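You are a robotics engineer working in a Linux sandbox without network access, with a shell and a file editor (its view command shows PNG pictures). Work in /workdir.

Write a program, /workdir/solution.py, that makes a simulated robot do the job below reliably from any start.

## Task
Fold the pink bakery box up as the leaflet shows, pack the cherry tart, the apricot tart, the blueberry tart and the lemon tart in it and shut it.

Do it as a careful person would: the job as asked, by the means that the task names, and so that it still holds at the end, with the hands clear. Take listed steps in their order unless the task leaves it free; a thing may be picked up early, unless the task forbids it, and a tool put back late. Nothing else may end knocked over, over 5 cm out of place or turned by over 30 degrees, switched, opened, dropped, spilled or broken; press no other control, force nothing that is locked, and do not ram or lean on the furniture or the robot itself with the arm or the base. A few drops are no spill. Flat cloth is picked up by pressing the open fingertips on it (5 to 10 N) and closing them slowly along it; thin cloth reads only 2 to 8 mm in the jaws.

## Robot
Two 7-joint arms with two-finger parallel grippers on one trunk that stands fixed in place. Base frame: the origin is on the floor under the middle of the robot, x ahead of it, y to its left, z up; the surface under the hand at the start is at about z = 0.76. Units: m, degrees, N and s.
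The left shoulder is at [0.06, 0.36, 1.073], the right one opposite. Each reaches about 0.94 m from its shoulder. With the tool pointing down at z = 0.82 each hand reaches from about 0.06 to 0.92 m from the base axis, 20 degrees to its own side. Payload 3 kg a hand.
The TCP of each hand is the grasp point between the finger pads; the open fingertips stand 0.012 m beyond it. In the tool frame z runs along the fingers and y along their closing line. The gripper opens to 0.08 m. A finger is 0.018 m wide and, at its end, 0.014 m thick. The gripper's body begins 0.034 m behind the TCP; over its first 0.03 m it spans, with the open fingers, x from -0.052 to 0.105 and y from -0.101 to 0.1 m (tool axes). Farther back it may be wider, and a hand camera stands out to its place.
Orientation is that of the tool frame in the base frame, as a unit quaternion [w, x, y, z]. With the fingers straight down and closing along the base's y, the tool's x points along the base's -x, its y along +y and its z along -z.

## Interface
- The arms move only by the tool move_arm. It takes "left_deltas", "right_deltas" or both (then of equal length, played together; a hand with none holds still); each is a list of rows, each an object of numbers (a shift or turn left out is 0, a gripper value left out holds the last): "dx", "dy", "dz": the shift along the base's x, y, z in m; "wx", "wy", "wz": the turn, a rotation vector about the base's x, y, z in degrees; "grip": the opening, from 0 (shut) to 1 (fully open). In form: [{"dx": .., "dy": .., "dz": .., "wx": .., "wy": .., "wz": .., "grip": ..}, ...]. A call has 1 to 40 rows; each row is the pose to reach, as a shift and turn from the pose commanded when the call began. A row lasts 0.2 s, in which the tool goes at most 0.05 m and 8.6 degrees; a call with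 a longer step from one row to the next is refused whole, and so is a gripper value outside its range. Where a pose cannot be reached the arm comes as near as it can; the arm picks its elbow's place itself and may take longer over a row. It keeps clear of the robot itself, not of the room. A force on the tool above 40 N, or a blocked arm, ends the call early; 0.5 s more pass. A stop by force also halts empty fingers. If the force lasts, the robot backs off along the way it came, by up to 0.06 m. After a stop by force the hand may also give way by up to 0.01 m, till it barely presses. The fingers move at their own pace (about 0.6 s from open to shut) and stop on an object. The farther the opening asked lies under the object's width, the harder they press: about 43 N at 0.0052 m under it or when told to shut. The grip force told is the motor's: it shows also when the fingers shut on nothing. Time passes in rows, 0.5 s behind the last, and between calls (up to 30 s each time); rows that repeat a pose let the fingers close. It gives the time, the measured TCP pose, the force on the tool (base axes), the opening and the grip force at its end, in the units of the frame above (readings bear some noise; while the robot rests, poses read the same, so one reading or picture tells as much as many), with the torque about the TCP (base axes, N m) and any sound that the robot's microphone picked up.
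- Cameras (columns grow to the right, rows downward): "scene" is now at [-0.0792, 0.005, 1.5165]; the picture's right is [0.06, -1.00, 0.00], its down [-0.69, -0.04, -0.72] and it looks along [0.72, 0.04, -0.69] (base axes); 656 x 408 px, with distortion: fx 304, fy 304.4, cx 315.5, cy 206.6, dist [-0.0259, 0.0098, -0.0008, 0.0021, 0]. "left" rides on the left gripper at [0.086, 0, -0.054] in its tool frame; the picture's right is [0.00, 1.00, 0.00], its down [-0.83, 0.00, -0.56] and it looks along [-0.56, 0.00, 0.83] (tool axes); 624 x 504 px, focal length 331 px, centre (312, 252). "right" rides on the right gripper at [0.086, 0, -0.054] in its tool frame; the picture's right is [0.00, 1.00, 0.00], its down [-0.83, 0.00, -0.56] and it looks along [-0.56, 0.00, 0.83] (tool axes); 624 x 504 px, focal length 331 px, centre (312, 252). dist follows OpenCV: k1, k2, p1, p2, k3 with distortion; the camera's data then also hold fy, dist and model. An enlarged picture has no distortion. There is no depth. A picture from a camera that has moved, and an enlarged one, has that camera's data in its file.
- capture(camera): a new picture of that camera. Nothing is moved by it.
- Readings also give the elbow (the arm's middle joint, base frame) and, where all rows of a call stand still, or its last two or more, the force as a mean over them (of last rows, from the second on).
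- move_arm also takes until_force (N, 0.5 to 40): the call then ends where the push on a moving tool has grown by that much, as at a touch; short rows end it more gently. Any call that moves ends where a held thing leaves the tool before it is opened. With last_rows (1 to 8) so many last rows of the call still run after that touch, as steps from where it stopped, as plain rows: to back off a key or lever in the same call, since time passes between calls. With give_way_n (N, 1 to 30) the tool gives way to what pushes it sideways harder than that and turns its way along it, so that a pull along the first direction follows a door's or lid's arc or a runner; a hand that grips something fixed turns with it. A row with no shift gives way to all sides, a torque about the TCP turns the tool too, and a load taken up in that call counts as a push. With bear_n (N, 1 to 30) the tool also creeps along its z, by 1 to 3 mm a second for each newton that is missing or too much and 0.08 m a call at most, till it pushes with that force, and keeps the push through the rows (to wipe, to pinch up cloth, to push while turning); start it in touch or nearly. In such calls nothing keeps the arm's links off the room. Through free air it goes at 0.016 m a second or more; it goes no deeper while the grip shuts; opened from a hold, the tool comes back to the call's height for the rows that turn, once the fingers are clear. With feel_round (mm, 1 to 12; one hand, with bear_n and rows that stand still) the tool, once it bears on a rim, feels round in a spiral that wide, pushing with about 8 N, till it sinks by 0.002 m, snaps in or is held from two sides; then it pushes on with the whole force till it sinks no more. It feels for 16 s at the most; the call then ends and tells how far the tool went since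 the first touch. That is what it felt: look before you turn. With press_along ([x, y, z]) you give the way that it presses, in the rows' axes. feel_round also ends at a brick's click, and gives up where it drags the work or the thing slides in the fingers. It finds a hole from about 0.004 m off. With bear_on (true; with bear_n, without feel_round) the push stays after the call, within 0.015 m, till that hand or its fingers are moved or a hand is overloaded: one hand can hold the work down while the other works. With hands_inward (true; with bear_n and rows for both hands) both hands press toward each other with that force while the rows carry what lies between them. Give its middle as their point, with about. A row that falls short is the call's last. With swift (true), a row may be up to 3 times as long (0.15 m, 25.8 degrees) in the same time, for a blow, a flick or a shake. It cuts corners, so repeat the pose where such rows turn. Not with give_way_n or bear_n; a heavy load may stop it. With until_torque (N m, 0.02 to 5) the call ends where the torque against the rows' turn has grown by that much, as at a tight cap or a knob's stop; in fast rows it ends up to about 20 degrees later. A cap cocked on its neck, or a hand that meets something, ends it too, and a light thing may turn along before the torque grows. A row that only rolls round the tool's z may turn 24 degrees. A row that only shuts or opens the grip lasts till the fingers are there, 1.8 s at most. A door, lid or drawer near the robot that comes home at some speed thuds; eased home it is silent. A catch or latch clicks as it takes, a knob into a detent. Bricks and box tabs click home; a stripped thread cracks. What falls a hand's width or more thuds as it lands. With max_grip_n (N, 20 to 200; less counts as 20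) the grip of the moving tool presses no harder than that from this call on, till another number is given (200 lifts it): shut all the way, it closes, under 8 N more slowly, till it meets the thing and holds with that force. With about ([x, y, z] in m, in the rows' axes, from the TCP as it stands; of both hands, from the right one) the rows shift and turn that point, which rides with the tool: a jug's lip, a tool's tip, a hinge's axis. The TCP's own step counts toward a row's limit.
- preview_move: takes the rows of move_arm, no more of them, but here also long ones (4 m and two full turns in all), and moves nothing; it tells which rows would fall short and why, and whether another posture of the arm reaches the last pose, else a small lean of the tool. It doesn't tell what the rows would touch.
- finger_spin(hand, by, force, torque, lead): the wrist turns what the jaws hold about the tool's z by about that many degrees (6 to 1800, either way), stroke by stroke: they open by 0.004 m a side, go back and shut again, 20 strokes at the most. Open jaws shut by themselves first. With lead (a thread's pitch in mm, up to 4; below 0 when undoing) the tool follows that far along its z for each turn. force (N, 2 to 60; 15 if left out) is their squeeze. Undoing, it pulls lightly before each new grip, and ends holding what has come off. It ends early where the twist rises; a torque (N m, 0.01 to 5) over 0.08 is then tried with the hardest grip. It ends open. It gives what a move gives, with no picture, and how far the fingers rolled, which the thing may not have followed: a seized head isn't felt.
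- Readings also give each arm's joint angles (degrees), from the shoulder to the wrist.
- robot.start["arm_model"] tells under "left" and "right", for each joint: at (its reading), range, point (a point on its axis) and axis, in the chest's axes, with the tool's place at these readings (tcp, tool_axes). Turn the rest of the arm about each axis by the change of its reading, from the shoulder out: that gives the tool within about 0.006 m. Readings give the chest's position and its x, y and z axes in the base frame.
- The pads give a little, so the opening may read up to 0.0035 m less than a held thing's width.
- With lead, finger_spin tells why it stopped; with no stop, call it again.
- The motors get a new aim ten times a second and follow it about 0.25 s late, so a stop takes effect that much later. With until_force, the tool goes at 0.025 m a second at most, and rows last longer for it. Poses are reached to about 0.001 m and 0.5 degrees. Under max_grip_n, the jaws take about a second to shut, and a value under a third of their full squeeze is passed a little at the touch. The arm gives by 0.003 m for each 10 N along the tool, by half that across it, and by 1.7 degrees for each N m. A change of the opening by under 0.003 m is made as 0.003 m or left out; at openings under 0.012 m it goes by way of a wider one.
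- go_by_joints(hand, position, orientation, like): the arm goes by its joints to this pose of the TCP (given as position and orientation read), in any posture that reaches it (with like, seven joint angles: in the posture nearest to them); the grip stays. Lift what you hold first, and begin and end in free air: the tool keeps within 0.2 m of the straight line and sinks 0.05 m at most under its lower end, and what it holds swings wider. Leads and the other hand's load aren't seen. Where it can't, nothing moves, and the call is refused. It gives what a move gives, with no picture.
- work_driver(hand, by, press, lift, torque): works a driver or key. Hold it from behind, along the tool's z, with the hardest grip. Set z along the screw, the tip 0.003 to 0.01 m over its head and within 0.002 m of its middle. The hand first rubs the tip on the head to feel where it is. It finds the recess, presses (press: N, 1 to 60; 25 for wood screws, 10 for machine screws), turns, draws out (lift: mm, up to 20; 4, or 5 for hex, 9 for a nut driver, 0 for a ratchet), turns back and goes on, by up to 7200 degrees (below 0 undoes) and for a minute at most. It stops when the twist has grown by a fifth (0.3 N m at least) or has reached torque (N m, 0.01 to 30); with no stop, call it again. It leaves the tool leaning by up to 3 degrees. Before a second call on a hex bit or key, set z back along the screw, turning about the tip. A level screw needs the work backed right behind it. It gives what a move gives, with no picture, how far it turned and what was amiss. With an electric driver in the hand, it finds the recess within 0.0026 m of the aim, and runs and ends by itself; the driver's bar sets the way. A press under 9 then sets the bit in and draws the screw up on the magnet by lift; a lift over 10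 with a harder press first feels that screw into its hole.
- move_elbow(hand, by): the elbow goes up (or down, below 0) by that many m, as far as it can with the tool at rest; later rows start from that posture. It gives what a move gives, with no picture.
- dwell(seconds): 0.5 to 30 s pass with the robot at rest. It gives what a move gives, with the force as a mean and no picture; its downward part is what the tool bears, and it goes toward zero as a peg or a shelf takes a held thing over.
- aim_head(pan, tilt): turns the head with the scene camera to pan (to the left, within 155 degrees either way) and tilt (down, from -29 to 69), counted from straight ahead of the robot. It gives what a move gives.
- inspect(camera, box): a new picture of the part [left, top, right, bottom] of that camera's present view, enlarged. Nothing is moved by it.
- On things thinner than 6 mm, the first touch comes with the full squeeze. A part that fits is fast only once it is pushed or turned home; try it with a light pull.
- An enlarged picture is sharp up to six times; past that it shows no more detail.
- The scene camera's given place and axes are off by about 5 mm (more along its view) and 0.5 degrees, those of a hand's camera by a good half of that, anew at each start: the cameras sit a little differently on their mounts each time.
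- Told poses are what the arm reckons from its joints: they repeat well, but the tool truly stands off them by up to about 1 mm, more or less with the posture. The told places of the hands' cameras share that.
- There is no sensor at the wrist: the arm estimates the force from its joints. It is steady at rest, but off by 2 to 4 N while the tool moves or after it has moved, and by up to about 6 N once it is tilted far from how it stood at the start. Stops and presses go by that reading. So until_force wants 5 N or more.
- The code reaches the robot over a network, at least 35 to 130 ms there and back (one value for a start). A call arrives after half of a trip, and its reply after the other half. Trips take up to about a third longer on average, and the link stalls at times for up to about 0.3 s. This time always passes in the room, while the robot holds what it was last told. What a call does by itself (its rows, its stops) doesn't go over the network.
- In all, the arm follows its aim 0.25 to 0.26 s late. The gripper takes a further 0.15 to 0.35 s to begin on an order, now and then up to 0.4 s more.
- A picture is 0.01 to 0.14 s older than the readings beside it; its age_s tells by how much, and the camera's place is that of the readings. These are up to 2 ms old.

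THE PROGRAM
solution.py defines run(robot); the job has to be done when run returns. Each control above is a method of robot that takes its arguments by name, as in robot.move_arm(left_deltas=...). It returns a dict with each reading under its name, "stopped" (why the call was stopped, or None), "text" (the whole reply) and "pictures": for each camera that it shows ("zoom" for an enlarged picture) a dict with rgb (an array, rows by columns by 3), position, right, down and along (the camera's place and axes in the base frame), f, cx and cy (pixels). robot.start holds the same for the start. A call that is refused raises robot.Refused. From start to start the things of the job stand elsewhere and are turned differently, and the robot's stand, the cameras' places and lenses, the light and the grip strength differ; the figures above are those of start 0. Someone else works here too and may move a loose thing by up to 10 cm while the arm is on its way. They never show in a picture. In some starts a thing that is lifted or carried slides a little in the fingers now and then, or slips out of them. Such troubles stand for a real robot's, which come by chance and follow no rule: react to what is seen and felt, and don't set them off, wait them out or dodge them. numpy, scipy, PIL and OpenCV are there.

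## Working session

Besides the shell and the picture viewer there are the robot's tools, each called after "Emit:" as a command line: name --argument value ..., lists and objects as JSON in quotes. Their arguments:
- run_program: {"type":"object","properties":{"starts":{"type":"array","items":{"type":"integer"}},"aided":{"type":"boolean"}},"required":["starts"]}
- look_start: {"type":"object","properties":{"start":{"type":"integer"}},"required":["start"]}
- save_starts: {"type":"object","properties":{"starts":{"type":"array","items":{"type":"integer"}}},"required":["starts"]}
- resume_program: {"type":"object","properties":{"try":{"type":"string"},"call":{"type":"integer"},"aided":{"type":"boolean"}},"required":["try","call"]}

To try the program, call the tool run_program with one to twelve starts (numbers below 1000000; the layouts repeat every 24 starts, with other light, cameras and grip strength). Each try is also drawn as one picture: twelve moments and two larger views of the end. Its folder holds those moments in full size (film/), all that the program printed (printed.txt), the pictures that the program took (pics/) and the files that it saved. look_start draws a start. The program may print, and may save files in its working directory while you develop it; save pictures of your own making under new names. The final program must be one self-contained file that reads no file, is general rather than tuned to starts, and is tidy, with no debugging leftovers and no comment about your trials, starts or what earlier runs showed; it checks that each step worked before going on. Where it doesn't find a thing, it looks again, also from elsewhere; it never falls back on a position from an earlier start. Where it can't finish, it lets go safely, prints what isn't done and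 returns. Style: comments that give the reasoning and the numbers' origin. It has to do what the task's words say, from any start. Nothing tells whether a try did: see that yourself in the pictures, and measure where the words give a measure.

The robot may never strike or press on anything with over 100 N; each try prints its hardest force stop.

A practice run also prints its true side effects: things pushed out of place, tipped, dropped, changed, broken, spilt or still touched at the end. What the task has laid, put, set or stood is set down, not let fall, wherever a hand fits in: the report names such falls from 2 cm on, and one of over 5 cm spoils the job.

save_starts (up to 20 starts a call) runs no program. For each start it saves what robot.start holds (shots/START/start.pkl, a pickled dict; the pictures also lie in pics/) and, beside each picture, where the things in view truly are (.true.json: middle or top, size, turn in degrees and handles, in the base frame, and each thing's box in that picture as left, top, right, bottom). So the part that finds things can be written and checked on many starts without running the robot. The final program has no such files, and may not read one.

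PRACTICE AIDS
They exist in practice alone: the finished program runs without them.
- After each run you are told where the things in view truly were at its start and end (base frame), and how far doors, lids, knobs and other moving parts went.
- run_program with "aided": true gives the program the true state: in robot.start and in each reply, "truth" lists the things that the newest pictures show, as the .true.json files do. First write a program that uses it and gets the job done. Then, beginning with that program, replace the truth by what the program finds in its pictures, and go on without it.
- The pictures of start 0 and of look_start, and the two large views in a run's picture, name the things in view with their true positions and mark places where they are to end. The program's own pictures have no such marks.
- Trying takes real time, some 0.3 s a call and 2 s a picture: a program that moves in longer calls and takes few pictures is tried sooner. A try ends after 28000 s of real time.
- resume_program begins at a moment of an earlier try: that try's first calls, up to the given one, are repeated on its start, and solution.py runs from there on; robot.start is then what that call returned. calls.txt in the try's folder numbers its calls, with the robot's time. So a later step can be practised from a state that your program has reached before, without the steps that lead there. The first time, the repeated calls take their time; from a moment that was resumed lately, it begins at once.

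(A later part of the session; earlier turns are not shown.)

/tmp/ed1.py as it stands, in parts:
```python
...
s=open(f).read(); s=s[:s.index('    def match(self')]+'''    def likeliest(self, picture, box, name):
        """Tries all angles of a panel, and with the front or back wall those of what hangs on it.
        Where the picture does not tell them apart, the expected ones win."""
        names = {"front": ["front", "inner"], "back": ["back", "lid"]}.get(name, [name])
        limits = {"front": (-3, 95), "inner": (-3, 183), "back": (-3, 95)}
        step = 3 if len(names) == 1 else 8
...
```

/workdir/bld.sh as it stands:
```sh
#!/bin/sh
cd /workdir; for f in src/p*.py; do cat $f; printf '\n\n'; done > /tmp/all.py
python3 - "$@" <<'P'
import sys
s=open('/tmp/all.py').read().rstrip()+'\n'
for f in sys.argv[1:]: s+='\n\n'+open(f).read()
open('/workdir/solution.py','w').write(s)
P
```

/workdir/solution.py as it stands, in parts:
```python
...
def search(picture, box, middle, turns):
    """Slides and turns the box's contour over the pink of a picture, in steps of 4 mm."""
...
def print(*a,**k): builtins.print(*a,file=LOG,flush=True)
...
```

Emit:
run_program --starts '[3,5,7,9,12,17,20,21]' --aided true

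```text
start 3: the program ran to its end; ended at 948 s after 449 calls; force stops 0; side effects: none; picture: runs/065_start3/film.png
truly, at the start (base frame, m): pink bakery box middle [0.725, -0.224, 0.761], turned 4.0 degrees; cherry tart middle [0.744, 0.399, 0.774], turned -19.0 degrees; pink bakery box inside top [0.725, -0.223, 0.763], turned 4.0 degrees; apricot tart middle [0.827, 0.37, 0.774], turned 4.0 degrees; blueberry tart middle [0.72, 0.331, 0.774], turned 27.0 degrees; lemon tart middle [0.803, 0.302, 0.774], turned 50.0 degrees; pink bakery box left back ear middle [0.6, -0.132, 0.761], turned to 0.0 degrees (shut 90.0, open 0.0); pink bakery box back wall middle [0.717, -0.123, 0.761], turned to -0.0 degrees (shut 90.0, open 0.0); pink bakery box left side middle [0.608, -0.234, 0.761], turned to -0.0 degrees (shut 90.0, open 0.0); measure button middle [0.707, 0.497, 0.789], slid to -0.0 (shut 0.0, open 0.003); pink bakery box left lid wing middle [0.603, -0.031, 0.761], turned to 0.0 degrees (shut 90.0, open 0.0); pink bakery box lid middle [0.709, -0.026, 0.761], turned to 0.0 degrees (shut 90.0, open 0.0); laser measure middle [0.725, 0.5, 0.773], turned 8.0 degrees; tin tart tray middle [0.774, 0.35, 0.766], turned -19.0 degrees; pink bakery box right back ear middle [0.833, -0.114, 0.761], turned to 0.0 degrees (shut 90.0, open 0.0); pink bakery box left front ear middle [0.616, -0.336, 0.761], turned to -0.0 degrees (shut 90.0, open 0.0)
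truly, at the end (base frame, m): pink bakery box middle [0.715, -0.007, 0.761], turned -180.0 degrees; cherry tart middle [0.752, -0.042, 0.773], turned -19.0 degrees; pink bakery box inside top [0.715, -0.009, 0.763], turned -180.0 degrees; apricot tart middle [0.683, 0.021, 0.773], turned 3.0 degrees; blueberry tart middle [0.682, -0.042, 0.773], turned 27.0 degrees; lemon tart middle [0.751, 0.022, 0.773], turned 51.0 degrees; pink bakery box right back ear middle [0.653, -0.081, 0.787], turned to 89.5 degrees (shut 90.0, open 0.0); laser measure middle [0.725, 0.5, 0.773], turned 8.0 degrees; pink bakery box right lid wing middle [0.63, -0.011, 0.793], turned to 94.3 degrees (shut 90.0, open 0.0); pink bakery box back wall middle [0.716, -0.085, 0.787], turned to 87.6 degrees (shut 90.0, open 0.0); pink bakery box right side middle [0.624, -0.007, 0.787], turned to 90.1 degrees (shut 90.0, open 0.0); pink bakery box lid middle [0.715, -0.014, 0.812], turned to 92.7 degrees (shut 90.0, open 0.0); tin tart tray middle [0.774, 0.35, 0.766], turned -19.0 degrees; pink bakery box left back ear middle [0.779, -0.08, 0.787], turned to 89.4 degrees (shut 90.0, open 0.0); pink bakery box wall top middle [0.715, 0.067, 0.813], turned to 87.4 degrees (shut 90.0, open 0.0); pink bakery box inner wall middle [0.715, 0.063, 0.788], turned to 91.8 degrees (shut 90.0, open 0.0)
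truly, parts that move: pink bakery box left back ear turns from 90 (shut) to 0 (open) degrees: 0 at the start, -47.9 to 147.8 on the way, 89.4 at the end; pink bakery box back wall turns from 90 (shut) to 0 (open) degrees: -0 at the start, -0.3 to 90.5 on the way, 87.6 at the end; pink bakery box left side turns from 90 (shut) to 0 (open) degrees: -0 at the start, -2.7 to 153.3 on the way, 89.6 at the end; measure button slides from 0 (shut) to 3 (open) mm: -0 at the start, -0 to -0 on the way, -0 at the end; pink bakery box left lid wing turns from 90 (shut) to 0 (open) degrees: 0 at the start, -2.3 to 163.3 on the way, 95.2 at the end; pink bakery box lid turns from 90 (shut) to 0 (open) degrees: 0 at the start, -0.7 to 92.7 on the way, 92.7 at the end; pink bakery box right back ear turns from 90 (shut) to 0 (open) degrees: 0 at the start, -28.4 to 148.9 on the way, 89.5 at the end; pink bakery box left front ear turns from 90 (shut) to 0 (open) degrees: -0 at the start, -47.5 to 148.9 on the way, 89.6 at the end

start 5: the program ran to its end; ended at 928 s after 443 calls; force stops 0; side effects: none; picture: runs/065_start5/film.png
truly, at the start (base frame, m): pink bakery box middle [0.709, -0.225, 0.761], turned 16.0 degrees; cherry tart middle [0.661, 0.34, 0.774], turned -16.0 degrees; pink bakery box inside top [0.709, -0.223, 0.763], turned 16.0 degrees; apricot tart middle [0.746, 0.316, 0.774], turned 7.0 degrees; blueberry tart middle [0.641, 0.271, 0.774], turned 30.0 degrees; lemon tart middle [0.726, 0.247, 0.774], turned 53.0 degrees; pink bakery box left back ear middle [0.569, -0.159, 0.761], turned to 0.0 degrees (shut 90.0, open 0.0); pink bakery box back wall middle [0.681, -0.126, 0.761], turned to -0.0 degrees (shut 90.0,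 open 0.0); measure button middle [0.657, 0.447, 0.789], slid to -0.0 (shut 0.0, open 0.003); tin tart tray middle [0.694, 0.294, 0.766], turned -16.0 degrees; pink bakery box left side middle [0.597, -0.257, 0.761], turned to 0.0 degrees (shut 90.0, open 0.0); pink bakery box left lid wing middle [0.552, -0.059, 0.761], turned to 0.0 degrees (shut 90.0, open 0.0); pink bakery box lid middle [0.655, -0.033, 0.761], turned to 0.0 degrees (shut 90.0, open 0.0); laser measure middle [0.675, 0.45, 0.773], turned 8.0 degrees; pink bakery box right back ear middle [0.794, -0.095, 0.761], turned to 0.0 degrees (shut 90.0, open 0.0); pink bakery box left front ear middle [0.625, -0.355, 0.761], turned to -0.0 degrees (shut 90.0, open 0.0)
truly, at the end (base frame, m): pink bakery box middle [0.677, -0.052, 0.761], turned -179.0 degrees; cherry tart middle [0.714, -0.083, 0.773], turned -16.0 degrees; pink bakery box inside top [0.677, -0.054, 0.763], turned -179.0 degrees; apricot tart middle [0.643, -0.026, 0.773], turned 9.0 degrees; blueberry tart middle [0.643, -0.086, 0.773], turned 31.0 degrees; lemon tart middle [0.716, -0.023, 0.773], turned 53.0 degrees; measure button middle [0.657, 0.447, 0.789], slid to -0.0 (shut 0.0, open 0.003); laser measure middle [0.675, 0.45, 0.773], turned 8.0 degrees; pink bakery box right back ear middle [0.615, -0.127, 0.787], turned to 89.5 degrees (shut 90.0, open 0.0); tin tart tray middle [0.694, 0.294, 0.766], turned -16.0 degrees; pink bakery box back wall middle [0.678, -0.13, 0.787], turned to 87.6 degrees (shut 90.0, open 0.0); pink bakery box right lid wing middle [0.592, -0.057, 0.792], turned to 94.0 degrees (shut 90.0, open 0.0); pink bakery box right side middle [0.586, -0.053, 0.787], turned to 89.8 degrees (shut 90.0,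 open 0.0); pink bakery box lid middle [0.677, -0.06, 0.812], turned to 92.9 degrees (shut 90.0, open 0.0); pink bakery box left back ear middle [0.741, -0.125, 0.787], turned to 89.4 degrees (shut 90.0, open 0.0); pink bakery box wall top middle [0.677, 0.021, 0.813], turned to 87.9 degrees (shut 90.0, open 0.0)
truly, parts that move: pink bakery box left back ear turns from 90 (shut) to 0 (open) degrees: 0 at the start, -44.9 to 147.5 on the way, 89.4 at the end; pink bakery box back wall turns from 90 (shut) to 0 (open) degrees: -0 at the start, -0.1 to 90.5 on the way, 87.6 at the end; measure button slides from 0 (shut) to 3 (open) mm: -0 at the start, -0 to -0 on the way, -0 at the end; pink bakery box left side turns from 90 (shut) to 0 (open) degrees: 0 at the start, 0 to 152.5 on the way, 89.5 at the end; pink bakery box left lid wing turns from 90 (shut) to 0 (open) degrees: 0 at the start, -2.2 to 164.5 on the way, 96.2 at the end; pink bakery box lid turns from 90 (shut) to 0 (open) degrees: 0 at the start, -0.8 to 92.9 on the way, 92.9 at the end; pink bakery box right back ear turns from 90 (shut) to 0 (open) degrees: 0 at the start, -30.8 to 148.1 on the way, 89.5 at the end; pink bakery box left front ear turns from 90 (shut) to 0 (open) degrees: -0 at the start, -44.5 to 149 on the way, 89.6 at the end

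start 7: the program ran to its end; ended at 950 s after 448 calls; force stops 0; side effects: none; picture: runs/065_start7/film.png
truly, at the start (base frame, m): pink bakery box middle [0.735, -0.255, 0.761], turned -163.0 degrees; cherry tart middle [0.833, 0.321, 0.774], turned -98.0 degrees; pink bakery box inside top [0.735, -0.257, 0.763], turned -163.0 degrees; apricot tart middle [0.821, 0.234, 0.774], turned -75.0 degrees; blueberry tart middle [0.762, 0.331, 0.774], turned -52.0 degrees; lemon tart middle [0.749, 0.244, 0.774], turned -29.0 degrees; pink bakery box right front ear middle [0.592, -0.192, 0.761], turned to -0.0 degrees (shut 90.0, open 0.0); pink bakery box right side middle [0.623, -0.29, 0.761], turned to -0.0 degrees (shut 90.0, open 0.0); pink bakery box front wall middle [0.704, -0.158, 0.761], turned to -0.0 degrees (shut 90.0, open 0.0); pink bakery box wall top middle [0.696, -0.13, 0.761], turned to -0.0 degrees (shut 90.0, open 0.0); pink bakery box right back ear middle [0.653, -0.387, 0.761], turned to 0.0 degrees (shut 90.0, open 0.0); pink bakery box inner wall middle [0.687, -0.103, 0.761], turned to -0.0 degrees (shut 90.0, open 0.0); tin tart tray middle [0.791, 0.283, 0.766], turned -98.0 degrees; pink bakery box back wall middle [0.765, -0.353, 0.761], turned to -0.0 degrees (shut 90.0, open 0.0); measure button middle [0.707, 0.497, 0.789], slid to -0.0 (shut 0.0, open 0.003); pink bakery box right lid wing middle [0.693, -0.48, 0.761], turned to 0.0 degrees (shut 90.0, open 0.0)
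truly, at the end (base frame, m): pink bakery box middle [0.716, 0.002, 0.761], turned 179.0 degrees; cherry tart middle [0.75, -0.03, 0.773], turned -118.0 degrees; pink bakery box inside top [0.716, 0.0, 0.763], turned 179.0 degrees; apricot tart middle [0.683, 0.031, 0.773], turned -96.0 degrees; blueberry tart middle [0.682, -0.032, 0.773], turned -53.0 degrees; lemon tart middle [0.756, 0.029, 0.773], turned -30.0 degrees; pink bakery box right back ear middle [0.651, -0.07, 0.787], turned to 89.5 degrees (shut 90.0, open 0.0); laser measure middle [0.725, 0.5, 0.773], turned 8.0 degrees; pink bakery box back wall middle [0.714, -0.076, 0.787], turned to 87.5 degrees (shut 90.0, open 0.0); pink bakery box right lid wing middle [0.63, 0.0, 0.793], turned to 94.1 degrees (shut 90.0, open 0.0); pink bakery box right side middle [0.624, 0.004, 0.787], turned to 90.0 degrees (shut 90.0, open 0.0); pink bakery box lid middle [0.715, -0.005, 0.813], turned to 92.2 degrees (shut 90.0, open 0.0); pink bakery box left back ear middle [0.777, -0.073, 0.787], turned to 89.4 degrees (shut 90.0, open 0.0); tin tart tray middle [0.791, 0.282, 0.766], turned -98.0 degrees; pink bakery box wall top middle [0.717, 0.075, 0.813], turned to 89.0 degrees (shut 90.0, open 0.0); pink bakery box left lid wing middle [0.801, -0.004, 0.793], turned to 95.0 degrees (shut 90.0, open 0.0)
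truly, parts that move: pink bakery box right front ear turns from 90 (shut) to 0 (open) degrees: -0 at the start, -44.8 to 149.2 on the way, 89.6 at the end; pink bakery box right side turns from 90 (shut) to 0 (open) degrees: -0 at the start, -1 to 152.5 on the way, 90 at the end; pink bakery box front wall turns from 90 (shut) to 0 (open) degrees: -0 at the start, -0 to 90.5 on the way, 89.4 at the end; pink bakery box wall top turns from 90 (shut) to 0 (open) degrees: -0 at the start, -0.1 to 98.1 on the way, 89 at the end; pink bakery box right back ear turns from 90 (shut) to 0 (open) degrees: 0 at the start, -45.2 to 148.3 on the way, 89.5 at the end; pink bakery box inner wall turns from 90 (shut) to 0 (open) degrees: -0 at the start, -0.3 to 107.3 on the way, 90.2 at the end; pink bakery box back wall turns from 90 (shut) to 0 (open) degrees: -0 at the start, -0.4 to 90.5 on the way, 87.5 at the end; measure button slides from 0 (shut) to 3 (open) mm: -0 at the start, -0 to -0 on the way, -0 at the end

start 9: the program ran to its end; ended at 975 s after 469 calls; force stops 0; side effects: none; picture: runs/065_start9/film.png
truly, at the start (base frame, m): pink bakery box middle [0.726, -0.352, 0.761], turned 4.0 degrees; cherry tart middle [0.767, 0.116, 0.774], turned 75.0 degrees; pink bakery box inside top [0.726, -0.351, 0.763], turned 4.0 degrees; apricot tart middle [0.789, 0.201, 0.774], turned 98.0 degrees; blueberry tart middle [0.837, 0.098, 0.774], turned 121.0 degrees; lemon tart middle [0.859, 0.183, 0.774], turned 144.0 degrees; measure button middle [0.707, 0.347, 0.789], slid to -0.0 (shut 0.0, open 0.003); laser measure middle [0.725, 0.35, 0.773], turned 8.0 degrees; pink bakery box left back ear middle [0.602, -0.258, 0.761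], turned to 0.0 degrees (shut 90.0, open 0.0); pink bakery box left side middle [0.609, -0.36, 0.761], turned to -0.0 degrees (shut 90.0, open 0.0); pink bakery box left lid wing middle [0.607, -0.157, 0.761], turned to 0.0 degrees (shut 90.0, open 0.0); pink bakery box back wall middle [0.719, -0.25, 0.761], turned to -0.0 degrees (shut 90.0, open 0.0); tin tart tray middle [0.813, 0.149, 0.766], turned 75.0 degrees; pink bakery box lid middle [0.713, -0.153, 0.761], turned to 0.0 degrees (shut 90.0, open 0.0); pink bakery box left front ear middle [0.615, -0.462, 0.761], turned to -0.0 degrees (shut 90.0, open 0.0); pink bakery box lid flap middle [0.707, -0.061, 0.761], turned to 0.0 degrees (shut 90.0, open 0.0)
truly, at the end (base frame, m): pink bakery box middle [0.699, -0.044, 0.761], turned 180.0 degrees; cherry tart middle [0.734, -0.077, 0.773], turned 55.0 degrees; pink bakery box inside top [0.699, -0.045, 0.763], turned 180.0 degrees; apricot tart middle [0.665, -0.015, 0.773], turned 78.0 degrees; blueberry tart middle [0.663, -0.08, 0.773], turned 127.0 degrees; lemon tart middle [0.733, -0.014, 0.773], turned 106.0 degrees; measure button middle [0.707, 0.347, 0.789], slid to -0.0 (shut 0.0, open 0.003); pink bakery box right back ear middle [0.636, -0.117, 0.787], turned to 89.5 degrees (shut 90.0, open 0.0); laser measure middle [0.725, 0.35, 0.773], turned 8.0 degrees; pink bakery box back wall middle [0.699, -0.121, 0.787], turned to 87.5 degrees (shut 90.0, open 0.0); pink bakery box right lid wing middle [0.614, -0.047, 0.794], turned to 94.9 degrees (shut 90.0, open 0.0); pink bakery box right side middle [0.608, -0.043, 0.787], turned to 90.1 degrees (shut 90.0, open 0.0); pink bakery box lid middle [0.699, -0.051, 0.813], turned to 91.9 degrees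 (shut 90.0, open 0.0); pink bakery box left back ear middle [0.762, -0.118, 0.787], turned to 89.5 degrees (shut 90.0, open 0.0); yellow legal pad middle [0.782, 0.595, 0.763], turned 8.0 degrees; pink bakery box wall top middle [0.7, 0.03, 0.813], turned to 87.7 degrees (shut 90.0, open 0.0)
truly, parts that move: measure button slides from 0 (shut) to 3 (open) mm: -0 at the start, -0 to -0 on the way, -0 at the end; pink bakery box left back ear turns from 90 (shut) to 0 (open) degrees: 0 at the start, -45.1 to 148.9 on the way, 89.5 at the end; pink bakery box left side turns from 90 (shut) to 0 (open) degrees: -0 at the start, -1.5 to 152.5 on the way, 90.1 at the end; pink bakery box left lid wing turns from 90 (shut) to 0 (open) degrees: 0 at the start, -1.6 to 162.4 on the way, 95.1 at the end; pink bakery box back wall turns from 90 (shut) to 0 (open) degrees: -0 at the start, -0.3 to 90.5 on the way, 87.5 at the end; pink bakery box lid turns from 90 (shut) to 0 (open) degrees: 0 at the start, -0.6 to 91.9 on the way, 91.9 at the end; pink bakery box left front ear turns from 90 (shut) to 0 (open) degrees: -0 at the start, -44.7 to 148.2 on the way, 89.6 at the end; pink bakery box lid flap turns from 90 (shut) to 0 (open) degrees: 0 at the start, 0 to 120.5 on the way, 87.7 at the end

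start 12: the program ran to its end; ended at 898 s after 444 calls; force stops 0; side effects: none; picture: runs/065_start12/film.png
truly, at the start (base frame, m): pink bakery box middle [0.689, -0.357, 0.761], turned -23.0 degrees; cherry tart middle [0.782, 0.143, 0.774], turned 156.0 degrees; pink bakery box inside top [0.689, -0.355, 0.763], turned -23.0 degrees; apricot tart middle [0.702, 0.18, 0.774], turned 179.0 degrees; blueberry tart middle [0.812, 0.209, 0.774], turned -158.0 degrees; lemon tart middle [0.732, 0.245, 0.774], turned -135.0 degrees; pink bakery box left side middle [0.581, -0.311, 0.761], turned to -0.0 degrees (shut 90.0, open 0.0); pink bakery box left front ear middle [0.541, -0.405, 0.761], turned to -0.0 degrees (shut 90.0, open 0.0); pink bakery box left back ear middle [0.621, -0.217, 0.761], turned to 0.0 degrees (shut 90.0, open 0.0); pink bakery box left lid wing middle [0.67, -0.129, 0.761], turned to 0.0 degrees (shut 90.0, open 0.0); pink bakery box front wall middle [0.648, -0.451, 0.761], turned to -0.0 degrees (shut 90.0, open 0.0); pink bakery box back wall middle [0.729, -0.263, 0.761], turned to -0.0 degrees (shut 90.0, open 0.0); pink bakery box wall top middle [0.637, -0.477, 0.761], turned to -0.0 degrees (shut 90.0, open 0.0); pink bakery box inner wall middle [0.626, -0.503, 0.761], turned to -0.0 degrees (shut 90.0, open 0.0); pink bakery box lid middle [0.767, -0.173, 0.761], turned to 0.0 degrees (shut 90.0, open 0.0); yellow legal pad middle [0.732, 0.595, 0.763], turned 8.0 degrees
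truly, at the end (base frame, m): pink bakery box middle [0.67, -0.064, 0.761], turned -180.0 degrees; cherry tart middle [0.71, -0.099, 0.773], turned 156.0 degrees; pink bakery box inside top [0.67, -0.066, 0.763], turned -180.0 degrees; apricot tart middle [0.639, -0.035, 0.773], turned 179.0 degrees; blueberry tart middle [0.64, -0.098, 0.773], turned -158.0 degrees; lemon tart middle [0.709, -0.033, 0.773], turned -139.0 degrees; measure button middle [0.657, 0.347, 0.789], slid to -0.0 (shut 0.0, open 0.003); laser measure middle [0.675, 0.35, 0.773], turned 8.0 degrees; pink bakery box right back ear middle [0.607, -0.138, 0.787], turned to 89.5 degrees (shut 90.0, open 0.0); pink bakery box back wall middle [0.67, -0.142, 0.787], turned to 87.6 degrees (shut 90.0, open 0.0); pink bakery box right lid wing middle [0.585, -0.068, 0.793], turned to 94.5 degrees (shut 90.0, open 0.0); pink bakery box right side middle [0.579, -0.064, 0.787], turned to 90.2 degrees (shut 90.0, open 0.0); pink bakery box lid middle [0.67, -0.071, 0.812], turned to 92.8 degrees (shut 90.0, open 0.0); pink bakery box left back ear middle [0.734, -0.137, 0.787], turned to 89.4 degrees (shut 90.0, open 0.0); yellow legal pad middle [0.732, 0.595, 0.763], turned 8.0 degrees; tin tart tray middle [0.757, 0.194, 0.766], turned 156.0 degrees
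truly, parts that move: pink bakery box left side turns from 90 (shut) to 0 (open) degrees: -0 at the start, -0 to 153.1 on the way, 89.4 at the end; pink bakery box left front ear turns from 90 (shut) to 0 (open) degrees: -0 at the start, -46.9 to 149.8 on the way, 89.6 at the end; pink bakery box left back ear turns from 90 (shut) to 0 (open) degrees: 0 at the start, -47.2 to 147.4 on the way, 89.4 at the end; pink bakery box left lid wing turns from 90 (shut) to 0 (open) degrees: 0 at the start, -1.9 to 163.2 on the way, 95 at the end; pink bakery box front wall turns from 90 (shut) to 0 (open) degrees: -0 at the start, -0 to 90.5 on the way, 89.4 at the end; pink bakery box back wall turns from 90 (shut) to 0 (open) degrees: -0 at the start, -0.5 to 90.5 on the way, 87.6 at the end; pink bakery box wall top turns from 90 (shut) to 0 (open) degrees: -0 at the start, -0 to 98.3 on the way, 88.9 at the end; pink bakery box inner wall turns from 90 (shut) to 0 (open) degrees: -0 at the start, -0.8 to 109.3 on the way, 90.3 at the end

start 17: the program ran to its end; ended at 962 s after 451 calls; force stops 0; side effects: none; picture: runs/065_start17/film.png
truly, at the start (base frame, m): pink bakery box middle [0.719, -0.326, 0.761], turned 6.0 degrees; cherry tart middle [0.714, 0.251, 0.774], turned 6.0 degrees; pink bakery box inside top [0.719, -0.324, 0.763], turned 6.0 degrees; apricot tart middle [0.801, 0.259, 0.774], turned 29.0 degrees; blueberry tart middle [0.721, 0.179, 0.774], turned 52.0 degrees; lemon tart middle [0.808, 0.188, 0.774], turned 75.0 degrees; pink bakery box left back ear middle [0.592, -0.237, 0.761], turned to 0.0 degrees (shut 90.0, open 0.0); pink bakery box left side middle [0.602, -0.338, 0.761], turned to -0.0 degrees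 (shut 90.0, open 0.0); pink bakery box back wall middle [0.708, -0.224, 0.761], turned to -0.0 degrees (shut 90.0, open 0.0); pink bakery box left lid wing middle [0.591, -0.136, 0.761], turned to 0.0 degrees (shut 90.0, open 0.0); pink bakery box lid middle [0.697, -0.128, 0.761], turned to -0.0 degrees (shut 90.0, open 0.0); tin tart tray middle [0.761, 0.219, 0.766], turned 6.0 degrees; measure button middle [0.707, 0.397, 0.789], slid to -0.0 (shut 0.0, open 0.003); pink bakery box left front ear middle [0.613, -0.44, 0.761], turned to -0.0 degrees (shut 90.0, open 0.0); laser measure middle [0.725, 0.4, 0.773], turned 8.0 degrees; pink bakery box right back ear middle [0.824, -0.212, 0.761], turned to 0.0 degrees (shut 90.0, open 0.0)
truly, at the end (base frame, m): pink bakery box middle [0.712, 0.001, 0.761], turned 178.0 degrees; cherry tart middle [0.745, -0.034, 0.773], turned 4.0 degrees; pink bakery box inside top [0.712, -0.001, 0.763], turned 178.0 degrees; apricot tart middle [0.681, 0.032, 0.773], turned 27.0 degrees; blueberry tart middle [0.676, -0.03, 0.773], turned 49.0 degrees; lemon tart middle [0.753, 0.028, 0.773], turned 71.0 degrees; pink bakery box right back ear middle [0.646, -0.071, 0.787], turned to 89.5 degrees (shut 90.0, open 0.0); laser measure middle [0.725, 0.4, 0.773], turned 8.0 degrees; pink bakery box back wall middle [0.709, -0.077, 0.787], turned to 87.5 degrees (shut 90.0, open 0.0); pink bakery box right lid wing middle [0.626, 0.0, 0.794], turned to 94.2 degrees (shut 90.0, open 0.0); pink bakery box right side middle [0.62, 0.004, 0.787], turned to 90.3 degrees (shut 90.0, open 0.0); pink bakery box lid middle [0.711, -0.006, 0.813], turned to 91.7 degrees (shut 90.0, open 0.0); pink bakery box left back ear middle [0.772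, -0.075, 0.787], turned to 89.4 degrees (shut 90.0, open 0.0); yellow legal pad middle [0.782, 0.645, 0.763], turned 8.0 degrees; tin tart tray middle [0.761, 0.219, 0.766], turned 6.0 degrees; pink bakery box wall top middle [0.714, 0.074, 0.813], turned to 88.5 degrees (shut 90.0, open 0.0)
truly, parts that move: pink bakery box left back ear turns from 90 (shut) to 0 (open) degrees: 0 at the start, -46.4 to 147.3 on the way, 89.4 at the end; pink bakery box left side turns from 90 (shut) to 0 (open) degrees: -0 at the start, -1.2 to 152.9 on the way, 89.2 at the end; pink bakery box back wall turns from 90 (shut) to 0 (open) degrees: -0 at the start, -0.2 to 90.5 on the way, 87.5 at the end; pink bakery box left lid wing turns from 90 (shut) to 0 (open) degrees: 0 at the start, -1.4 to 163.7 on the way, 95.4 at the end; pink bakery box lid turns from 90 (shut) to 0 (open) degrees: -0 at the start, -0.8 to 91.7 on the way, 91.7 at the end; measure button slides from 0 (shut) to 3 (open) mm: -0 at the start, -0 to -0 on the way, -0 at the end; pink bakery box left front ear turns from 90 (shut) to 0 (open) degrees: -0 at the start, -46 to 149.1 on the way, 89.6 at the end; pink bakery box right back ear turns from 90 (shut) to 0 (open) degrees: 0 at the start, -34 to 147 on the way, 89.5 at the end

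start 20: the program ran to its end; ended at 1009 s after 492 calls; force stops 0; side effects: none; picture: runs/065_start20/film.png
truly, at the start (base frame, m): pink bakery box middle [0.748, -0.23, 0.761], turned 16.0 degrees; cherry tart middle [0.734, 0.272, 0.774], turned -21.0 degrees; pink bakery box inside top [0.748, -0.229, 0.763], turned 16.0 degrees; apricot tart middle [0.816, 0.24, 0.774], turned 2.0 degrees; blueberry tart middle [0.707, 0.205, 0.774], turned 25.0 degrees; lemon tart middle [0.789, 0.173, 0.774], turned 48.0 degrees; tin tart tray middle [0.761, 0.222, 0.766], turned -21.0 degrees; pink bakery box left side middle [0.636, -0.262, 0.761], turned to -0.0 degrees (shut 90.0, open 0.0); measure button middle [0.707, 0.447, 0.789], slid to -0.0 (shut 0.0, open 0.003); pink bakery box lid flap middle [0.67, 0.05, 0.761], turned to 0.0 degrees (shut 90.0, open 0.0); pink bakery box left front ear middle [0.663, -0.361, 0.761], turned to -0.0 degrees (shut 90.0, open 0.0); pink bakery box left back ear middle [0.608, -0.164, 0.761], turned to 0.0 degrees (shut 90.0, open 0.0); laser measure middle [0.725, 0.45, 0.773], turned 8.0 degrees; pink bakery box front wall middle [0.776, -0.329, 0.761], turned to -0.0 degrees (shut 90.0, open 0.0); pink bakery box back wall middle [0.721, -0.132, 0.761], turned to -0.0 degrees (shut 90.0, open 0.0); pink bakery box wall top middle [0.784, -0.357, 0.761], turned to -0.0 degrees (shut 90.0, open 0.0)
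truly, at the end (base frame, m): pink bakery box middle [0.724, 0.002, 0.761], turned -179.0 degrees; cherry tart middle [0.765, -0.03, 0.773], turned -18.0 degrees; pink bakery box inside top [0.724, 0.001, 0.763], turned -179.0 degrees; apricot tart middle [0.694, 0.033, 0.773], turned 2.0 degrees; blueberry tart middle [0.693, -0.031, 0.773], turned 25.0 degrees; lemon tart middle [0.762, 0.033, 0.773], turned 48.0 degrees; pink bakery box right back ear middle [0.662, -0.072, 0.787], turned to 89.5 degrees (shut 90.0, open 0.0); laser measure middle [0.725, 0.45, 0.773], turned 8.0 degrees; pink bakery box right lid wing middle [0.639, -0.003, 0.792], turned to 94.3 degrees (shut 90.0, open 0.0); pink bakery box right side middle [0.633, 0.001, 0.787], turned to 90.1 degrees (shut 90.0, open 0.0); pink bakery box back wall middle [0.725, -0.075, 0.787], turned to 88.2 degrees (shut 90.0, open 0.0); pink bakery box lid middle [0.724, -0.004, 0.811], turned to 92.8 degrees (shut 90.0, open 0.0); pink bakery box left back ear middle [0.789, -0.07, 0.787], turned to 89.5 degrees (shut 90.0, open 0.0); tin tart tray middle [0.761, 0.222, 0.766], turned -21.0 degrees; pink bakery box wall top middle [0.723, 0.076, 0.813], turned to 88.8 degrees (shut 90.0, open 0.0)
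truly, parts that move: pink bakery box left side turns from 90 (shut) to 0 (open) degrees: -0 at the start, -1.6 to 154.1 on the way, 89.4 at the end; measure button slides from 0 (shut) to 3 (open) mm: -0 at the start, -0 to -0 on the way, -0 at the end; pink bakery box lid flap turns from 90 (shut) to 0 (open) degrees: 0 at the start, 0 to 119 on the way, 87 at the end; pink bakery box left front ear turns from 90 (shut) to 0 (open) degrees: -0 at the start, -50.3 to 148.4 on the way, 89.6 at the end; pink bakery box left back ear turns from 90 (shut) to 0 (open) degrees: 0 at the start, -50.7 to 147.4 on the way, 89.5 at the end; pink bakery box front wall turns from 90 (shut) to 0 (open) degrees: -0 at the start, -0 to 90.5 on the way, 89.4 at the end; pink bakery box back wall turns from 90 (shut) to 0 (open) degrees: -0 at the start, -0.3 to 90.5 on the way, 88.2 at the end; pink bakery box wall top turns from 90 (shut) to 0 (open) degrees: -0 at the start, -0 to 98.2 on the way, 88.8 at the end

start 21: the program ran to its end; ended at 929 s after 443 calls; force stops 0; side effects: none; picture: runs/065_start21/film.png
truly, at the start (base frame, m): pink bakery box middle [0.694, -0.276, 0.761], turned -13.0 degrees; cherry tart middle [0.659, 0.26, 0.774], turned -34.0 degrees; pink bakery box inside top [0.694, -0.274, 0.763], turned -13.0 degrees; apricot tart middle [0.732, 0.21, 0.774], turned -11.0 degrees; blueberry tart middle [0.618, 0.2, 0.774], turned 12.0 degrees; lemon tart middle [0.691, 0.15, 0.774], turned 35.0 degrees; tin tart tray middle [0.675, 0.205, 0.766], turned -34.0 degrees; pink bakery box left side middle [0.58, -0.25, 0.761], turned to -0.0 degrees (shut 90.0, open 0.0); measure button middle [0.657, 0.397, 0.789],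 slid to -0.0 (shut 0.0, open 0.003); pink bakery box left back ear middle [0.602, -0.151, 0.761], turned to 0.0 degrees (shut 90.0, open 0.0); laser measure middle [0.675, 0.4, 0.773], turned 8.0 degrees; pink bakery box left front ear middle [0.557, -0.35, 0.761], turned to -0.0 degrees (shut 90.0, open 0.0); pink bakery box back wall middle [0.716, -0.176, 0.761], turned to -0.0 degrees (shut 90.0, open 0.0); pink bakery box left lid wing middle [0.634, -0.055, 0.761], turned to 0.0 degrees (shut 90.0, open 0.0); pink bakery box front wall middle [0.671, -0.376, 0.761], turned to -0.0 degrees (shut 90.0, open 0.0); pink bakery box lid middle [0.737, -0.081, 0.761], turned to 0.0 degrees (shut 90.0, open 0.0)
truly, at the end (base frame, m): pink bakery box middle [0.662, -0.065, 0.761], turned 179.0 degrees; cherry tart middle [0.696, -0.1, 0.773], turned -35.0 degrees; pink bakery box inside top [0.662, -0.067, 0.763], turned 179.0 degrees; apricot tart middle [0.628, -0.04, 0.773], turned -12.0 degrees; blueberry tart middle [0.699, -0.04, 0.773], turned 11.0 degrees; lemon tart middle [0.627, -0.099, 0.773], turned 34.0 degrees; measure button middle [0.657, 0.397, 0.789], slid to -0.0 (shut 0.0, open 0.003); laser measure middle [0.675, 0.4, 0.773], turned 8.0 degrees; pink bakery box right back ear middle [0.599, -0.138, 0.787], turned to 89.5 degrees (shut 90.0, open 0.0); pink bakery box back wall middle [0.661, -0.143, 0.787], turned to 87.5 degrees (shut 90.0, open 0.0); pink bakery box right lid wing middle [0.576, -0.068, 0.794], turned to 93.6 degrees (shut 90.0, open 0.0); pink bakery box right side middle [0.571, -0.064, 0.787], turned to 90.3 degrees (shut 90.0, open 0.0); pink bakery box lid middle [0.662, -0.072, 0.813], turned to 91.9 degrees (shut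 90.0, open 0.0); tin tart tray middle [0.675, 0.205, 0.766], turned -34.0 degrees; pink bakery box left back ear middle [0.725, -0.139, 0.787], turned to 89.4 degrees (shut 90.0, open 0.0); pink bakery box right front ear middle [0.601, 0.009, 0.787], turned to 89.6 degrees (shut 90.0, open 0.0)
truly, parts that move: pink bakery box left side turns from 90 (shut) to 0 (open) degrees: -0 at the start, -0 to 152.2 on the way, 89.6 at the end; measure button slides from 0 (shut) to 3 (open) mm: -0 at the start, -0 to -0 on the way, -0 at the end; pink bakery box left back ear turns from 90 (shut) to 0 (open) degrees: 0 at the start, -43.9 to 148.1 on the way, 89.4 at the end; pink bakery box left front ear turns from 90 (shut) to 0 (open) degrees: -0 at the start, -43.5 to 148.9 on the way, 89.6 at the end; pink bakery box back wall turns from 90 (shut) to 0 (open) degrees: -0 at the start, -0.3 to 90.5 on the way, 87.5 at the end; pink bakery box left lid wing turns from 90 (shut) to 0 (open) degrees: 0 at the start, -2.7 to 161.6 on the way, 94.7 at the end; pink bakery box front wall turns from 90 (shut) to 0 (open) degrees: -0 at the start, -0 to 90.5 on the way, 89.4 at the end; pink bakery box lid turns from 90 (shut) to 0 (open) degrees: 0 at the start, -0.9 to 91.9 on the way, 91.9 at the end
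```

```bash
cd /workdir && mkdir -p keep && cp -r src keep/src_065 && ./bld.sh && cp solution.py keep/solution_065.py
cat > /tmp/sum.py <<'EOF'
import sys,glob,re
for d in sorted(glob.glob(f'/workdir/runs/{sys.argv[1]}_*')):
    L=open(d+'/log.txt').read().split('\n'); print('###',d.split('/')[-1],L[-2])
    sup=[(float(re.search(r' s(\d\.\d+)',l).group(1)),l.split()[1]) for l in L if l.startswith(' look')]
    print('  low support',sorted(sup)[:3],'edges',' '.join(l.split()[1] for l in L if l.startswith('  edge')))
    print('  ',' '.join(m for l in L if l.startswith(' look') for m in re.findall(r'\*\S+(?: inner=\S+| lid=\S+)?',l)).replace('*',''))
    for l in L:
        if l.startswith(('Trying','Stopped','Trace','The hands')) or '>>' in l and not ('left the tool' in l and ('grip' in l or 'tuck' in l)) and 'click, click' not in l: print('  ',l[:170])
EOF
python3 /tmp/sum.py 065
```

```text
### 065_start12 END t 897.8 calls 444
  low support [(0.8, '288'), (0.81, '264'), (0.82, '312')] edges -1.7 -3.3 -2.3 -5.3 -3.5 -2.3 -0.8 -2.4 -2.9 -4.2 -0.8 -2.1
   rs=33/31 ls=30/30 ls=90/90 rs=89/89 rfe=89/88 lfe=89 lbe=86/87 rbe=86/87 front=-2/0 inner=9 front=89/89 inner=180/179 rlw=97/96 llw=102/96 flap=33 flap=71 back=14/15 lid=1 back=41 lid=5/5 back=40/40 lid=6/5 back=86/88 lid=93/93
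### 065_start17 END t 961.9 calls 451
  low support [(0.76, '265'), (0.76, '424'), (0.78, '295')] edges -1.1 -2.5 -2.3 -5.9 -3.3 -3.3 -1.9 -3.4 -2.7 -4.6 -0.5 -1.4
   rs=35/33 ls=31/30 ls=91/90 rs=89/89 rfe=91/88 lfe=89 lbe=86/87 rbe=86/87 front=2/0 inner=12 front=89/89 inner=180/179 rlw=97/96 llw=101/96 flap=32 flap=69 back=13/15 lid=3 back=38 lid=9/5 back=39/41 lid=8/5 back=85/88 lid=96/92
### 065_start20 END t 1008.8 calls 492
  low support [(0.7, '328'), (0.75, '374'), (0.77, '302')] edges -2.6 -4.5 -0.3 -4.6 -2.9 2.0 -2.9 -5.3 -1.8 -3.4 -2.2 -3.1
   rs=34/31 ls=29/29 ls=91/91 rs=89/88 rfe=90/87 lfe=89 lbe=86/87 rbe=86/87 front=1/-0 inner=26 front=89/89 inner=180/179 rlw=96/95 llw=101/96 flap=32 flap=69 back=12/16 lid=4 back=32 lid=15/6 back=37/41 lid=10/5 back=37/41 lid=9/5 back=86/88 lid=94/93
     >> 187 r latch_front<fold_front<_a ['stopped in row 4 (right hand): the held thing left the tool; the commanded pose is now the measured one']
   Trying to pack the cherry tart: the tart has slipped out of the fingers.
     >> 444 r fly<travel<pinch<carry<station<shut ['right hand out of reach, approached as far as the arm can: row 10 (row 10: the arm would meet the other arm; short by 0.0
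     >> 445 r enter<pinch<carry<station<shut<_a ['right hand out of reach, approached as far as the arm can: row 2 (row 2: the arm would meet the other arm; short by 0.007 m
   Trying to shut the lid: row 1 steps farther than a row can; nothing moved.
### 065_start21 END t 929.2 calls 443
  low support [(0.8, '264'), (0.86, '254'), (0.87, '141')] edges -0.3 -2.0 -3.6 -6.2 -1.7 -1.3 -0.8 -2.2 -3.8 -5.8 -0.5 -2.7
   rs=34/31 ls=30/30 ls=90/90 rs=89/89 rfe=90/87 lfe=89 lbe=86/87 rbe=86/87 front=-0/0 inner=10 front=88/89 inner=180/179 rlw=96/96 llw=95/95 flap=34 flap=71 back=14/15 lid=1 back=38 lid=9/5 back=36/41 lid=11/5 back=85/88 lid=93/92
     >> 176 r latch_front<fold_front<_a ['stopped in row 4 (right hand): the held thing left the tool; the commanded pose is now the measured one']
### 065_start3 END t 947.8 calls 449
  low support [(0.73, '317'), (0.76, '255'), (0.78, '416')] edges -1.5 -3.2 -3.9 -6.8 -1.7 -1.7 -1.9 -3.5 -3.4 -4.4 -0.7 -1.1
   rs=31/32 ls=30/30 ls=91/91 rs=88/88 rfe=89/87 lfe=89/88 lbe=86/87 rbe=88/88 front=2/0 inner=11 front=88/89 inner=180/179 rlw=94/95 llw=101/96 flap=32 flap=69 back=16/16 lid=1 back=41 lid=6/6 back=40/41 lid=6/6 back=87/88 lid=93/93
### 065_start5 END t 927.9 calls 443
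  low support [(0.78, '311'), (0.8, '253'), (0.8, '299')] edges -2.5 -5.1 -1.9 -5.4 -2.4 -1.5 -2.6 -4.6 -2.7 -4.0 -1.6 -4.1
   rs=34/31 ls=31/30 ls=91/90 rs=89/88 rfe=90/87 lfe=89 lbe=86/87 rbe=86/87 front=1/0 inner=14 front=89/89 inner=180/179 rlw=97/96 llw=102/97 flap=32 flap=71 back=14/16 lid=1 back=41 lid=5/6 back=39/41 lid=7/5 back=86/88 lid=92/93
### 065_start7 END t 949.9 calls 448
  low support [(0.72, '316'), (0.76, '268'), (0.8, '290')] edges -3.3 -4.7 -1.2 -5.5 -2.4 -2.5 -2.2 -3.9 -2.0 -5.2 0.0 -1.3
   ls=34/32 rs=29/30 rs=90/90 ls=88/88 rfe=89/88 lfe=89/88 lbe=89/87 rbe=85/87 front=2/0 inner=11 front=88/89 inner=180/179 rlw=95/95 llw=102/96 flap=32 flap=71 back=14/15 lid=1 back=39 lid=7/5 back=40/41 lid=6/5 back=86/88 lid=93/92
     >> 178 r latch_front<fold_front<_a ['stopped in row 4 (right hand): the held thing left the tool; the commanded pose is now the measured one']
### 065_start9 END t 974.5 calls 469
  low support [(0.79, '294'), (0.79, '316'), (0.81, '304')] edges -1.3 -3.8 -3.8 -6.2 -0.4 0.0 -1.0 -2.6 -4.3 -5.0 -1.3 -2.8
   rs=34/32 ls=30/30 ls=90/90 rs=88/88 rfe=89/87 lfe=89 lbe=89/88 rbe=88/87 front=-0/0 inner=10 front=89/89 inner=180/179 rlw=96/96 llw=102/95 flap=32 flap=70 back=16/17 lid=2 back=41 lid=6/6 back=39/42 lid=9/6 back=86/88 lid=92/92
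   Trying to pack the blueberry tart: the blueberry tart was not gripped.
```

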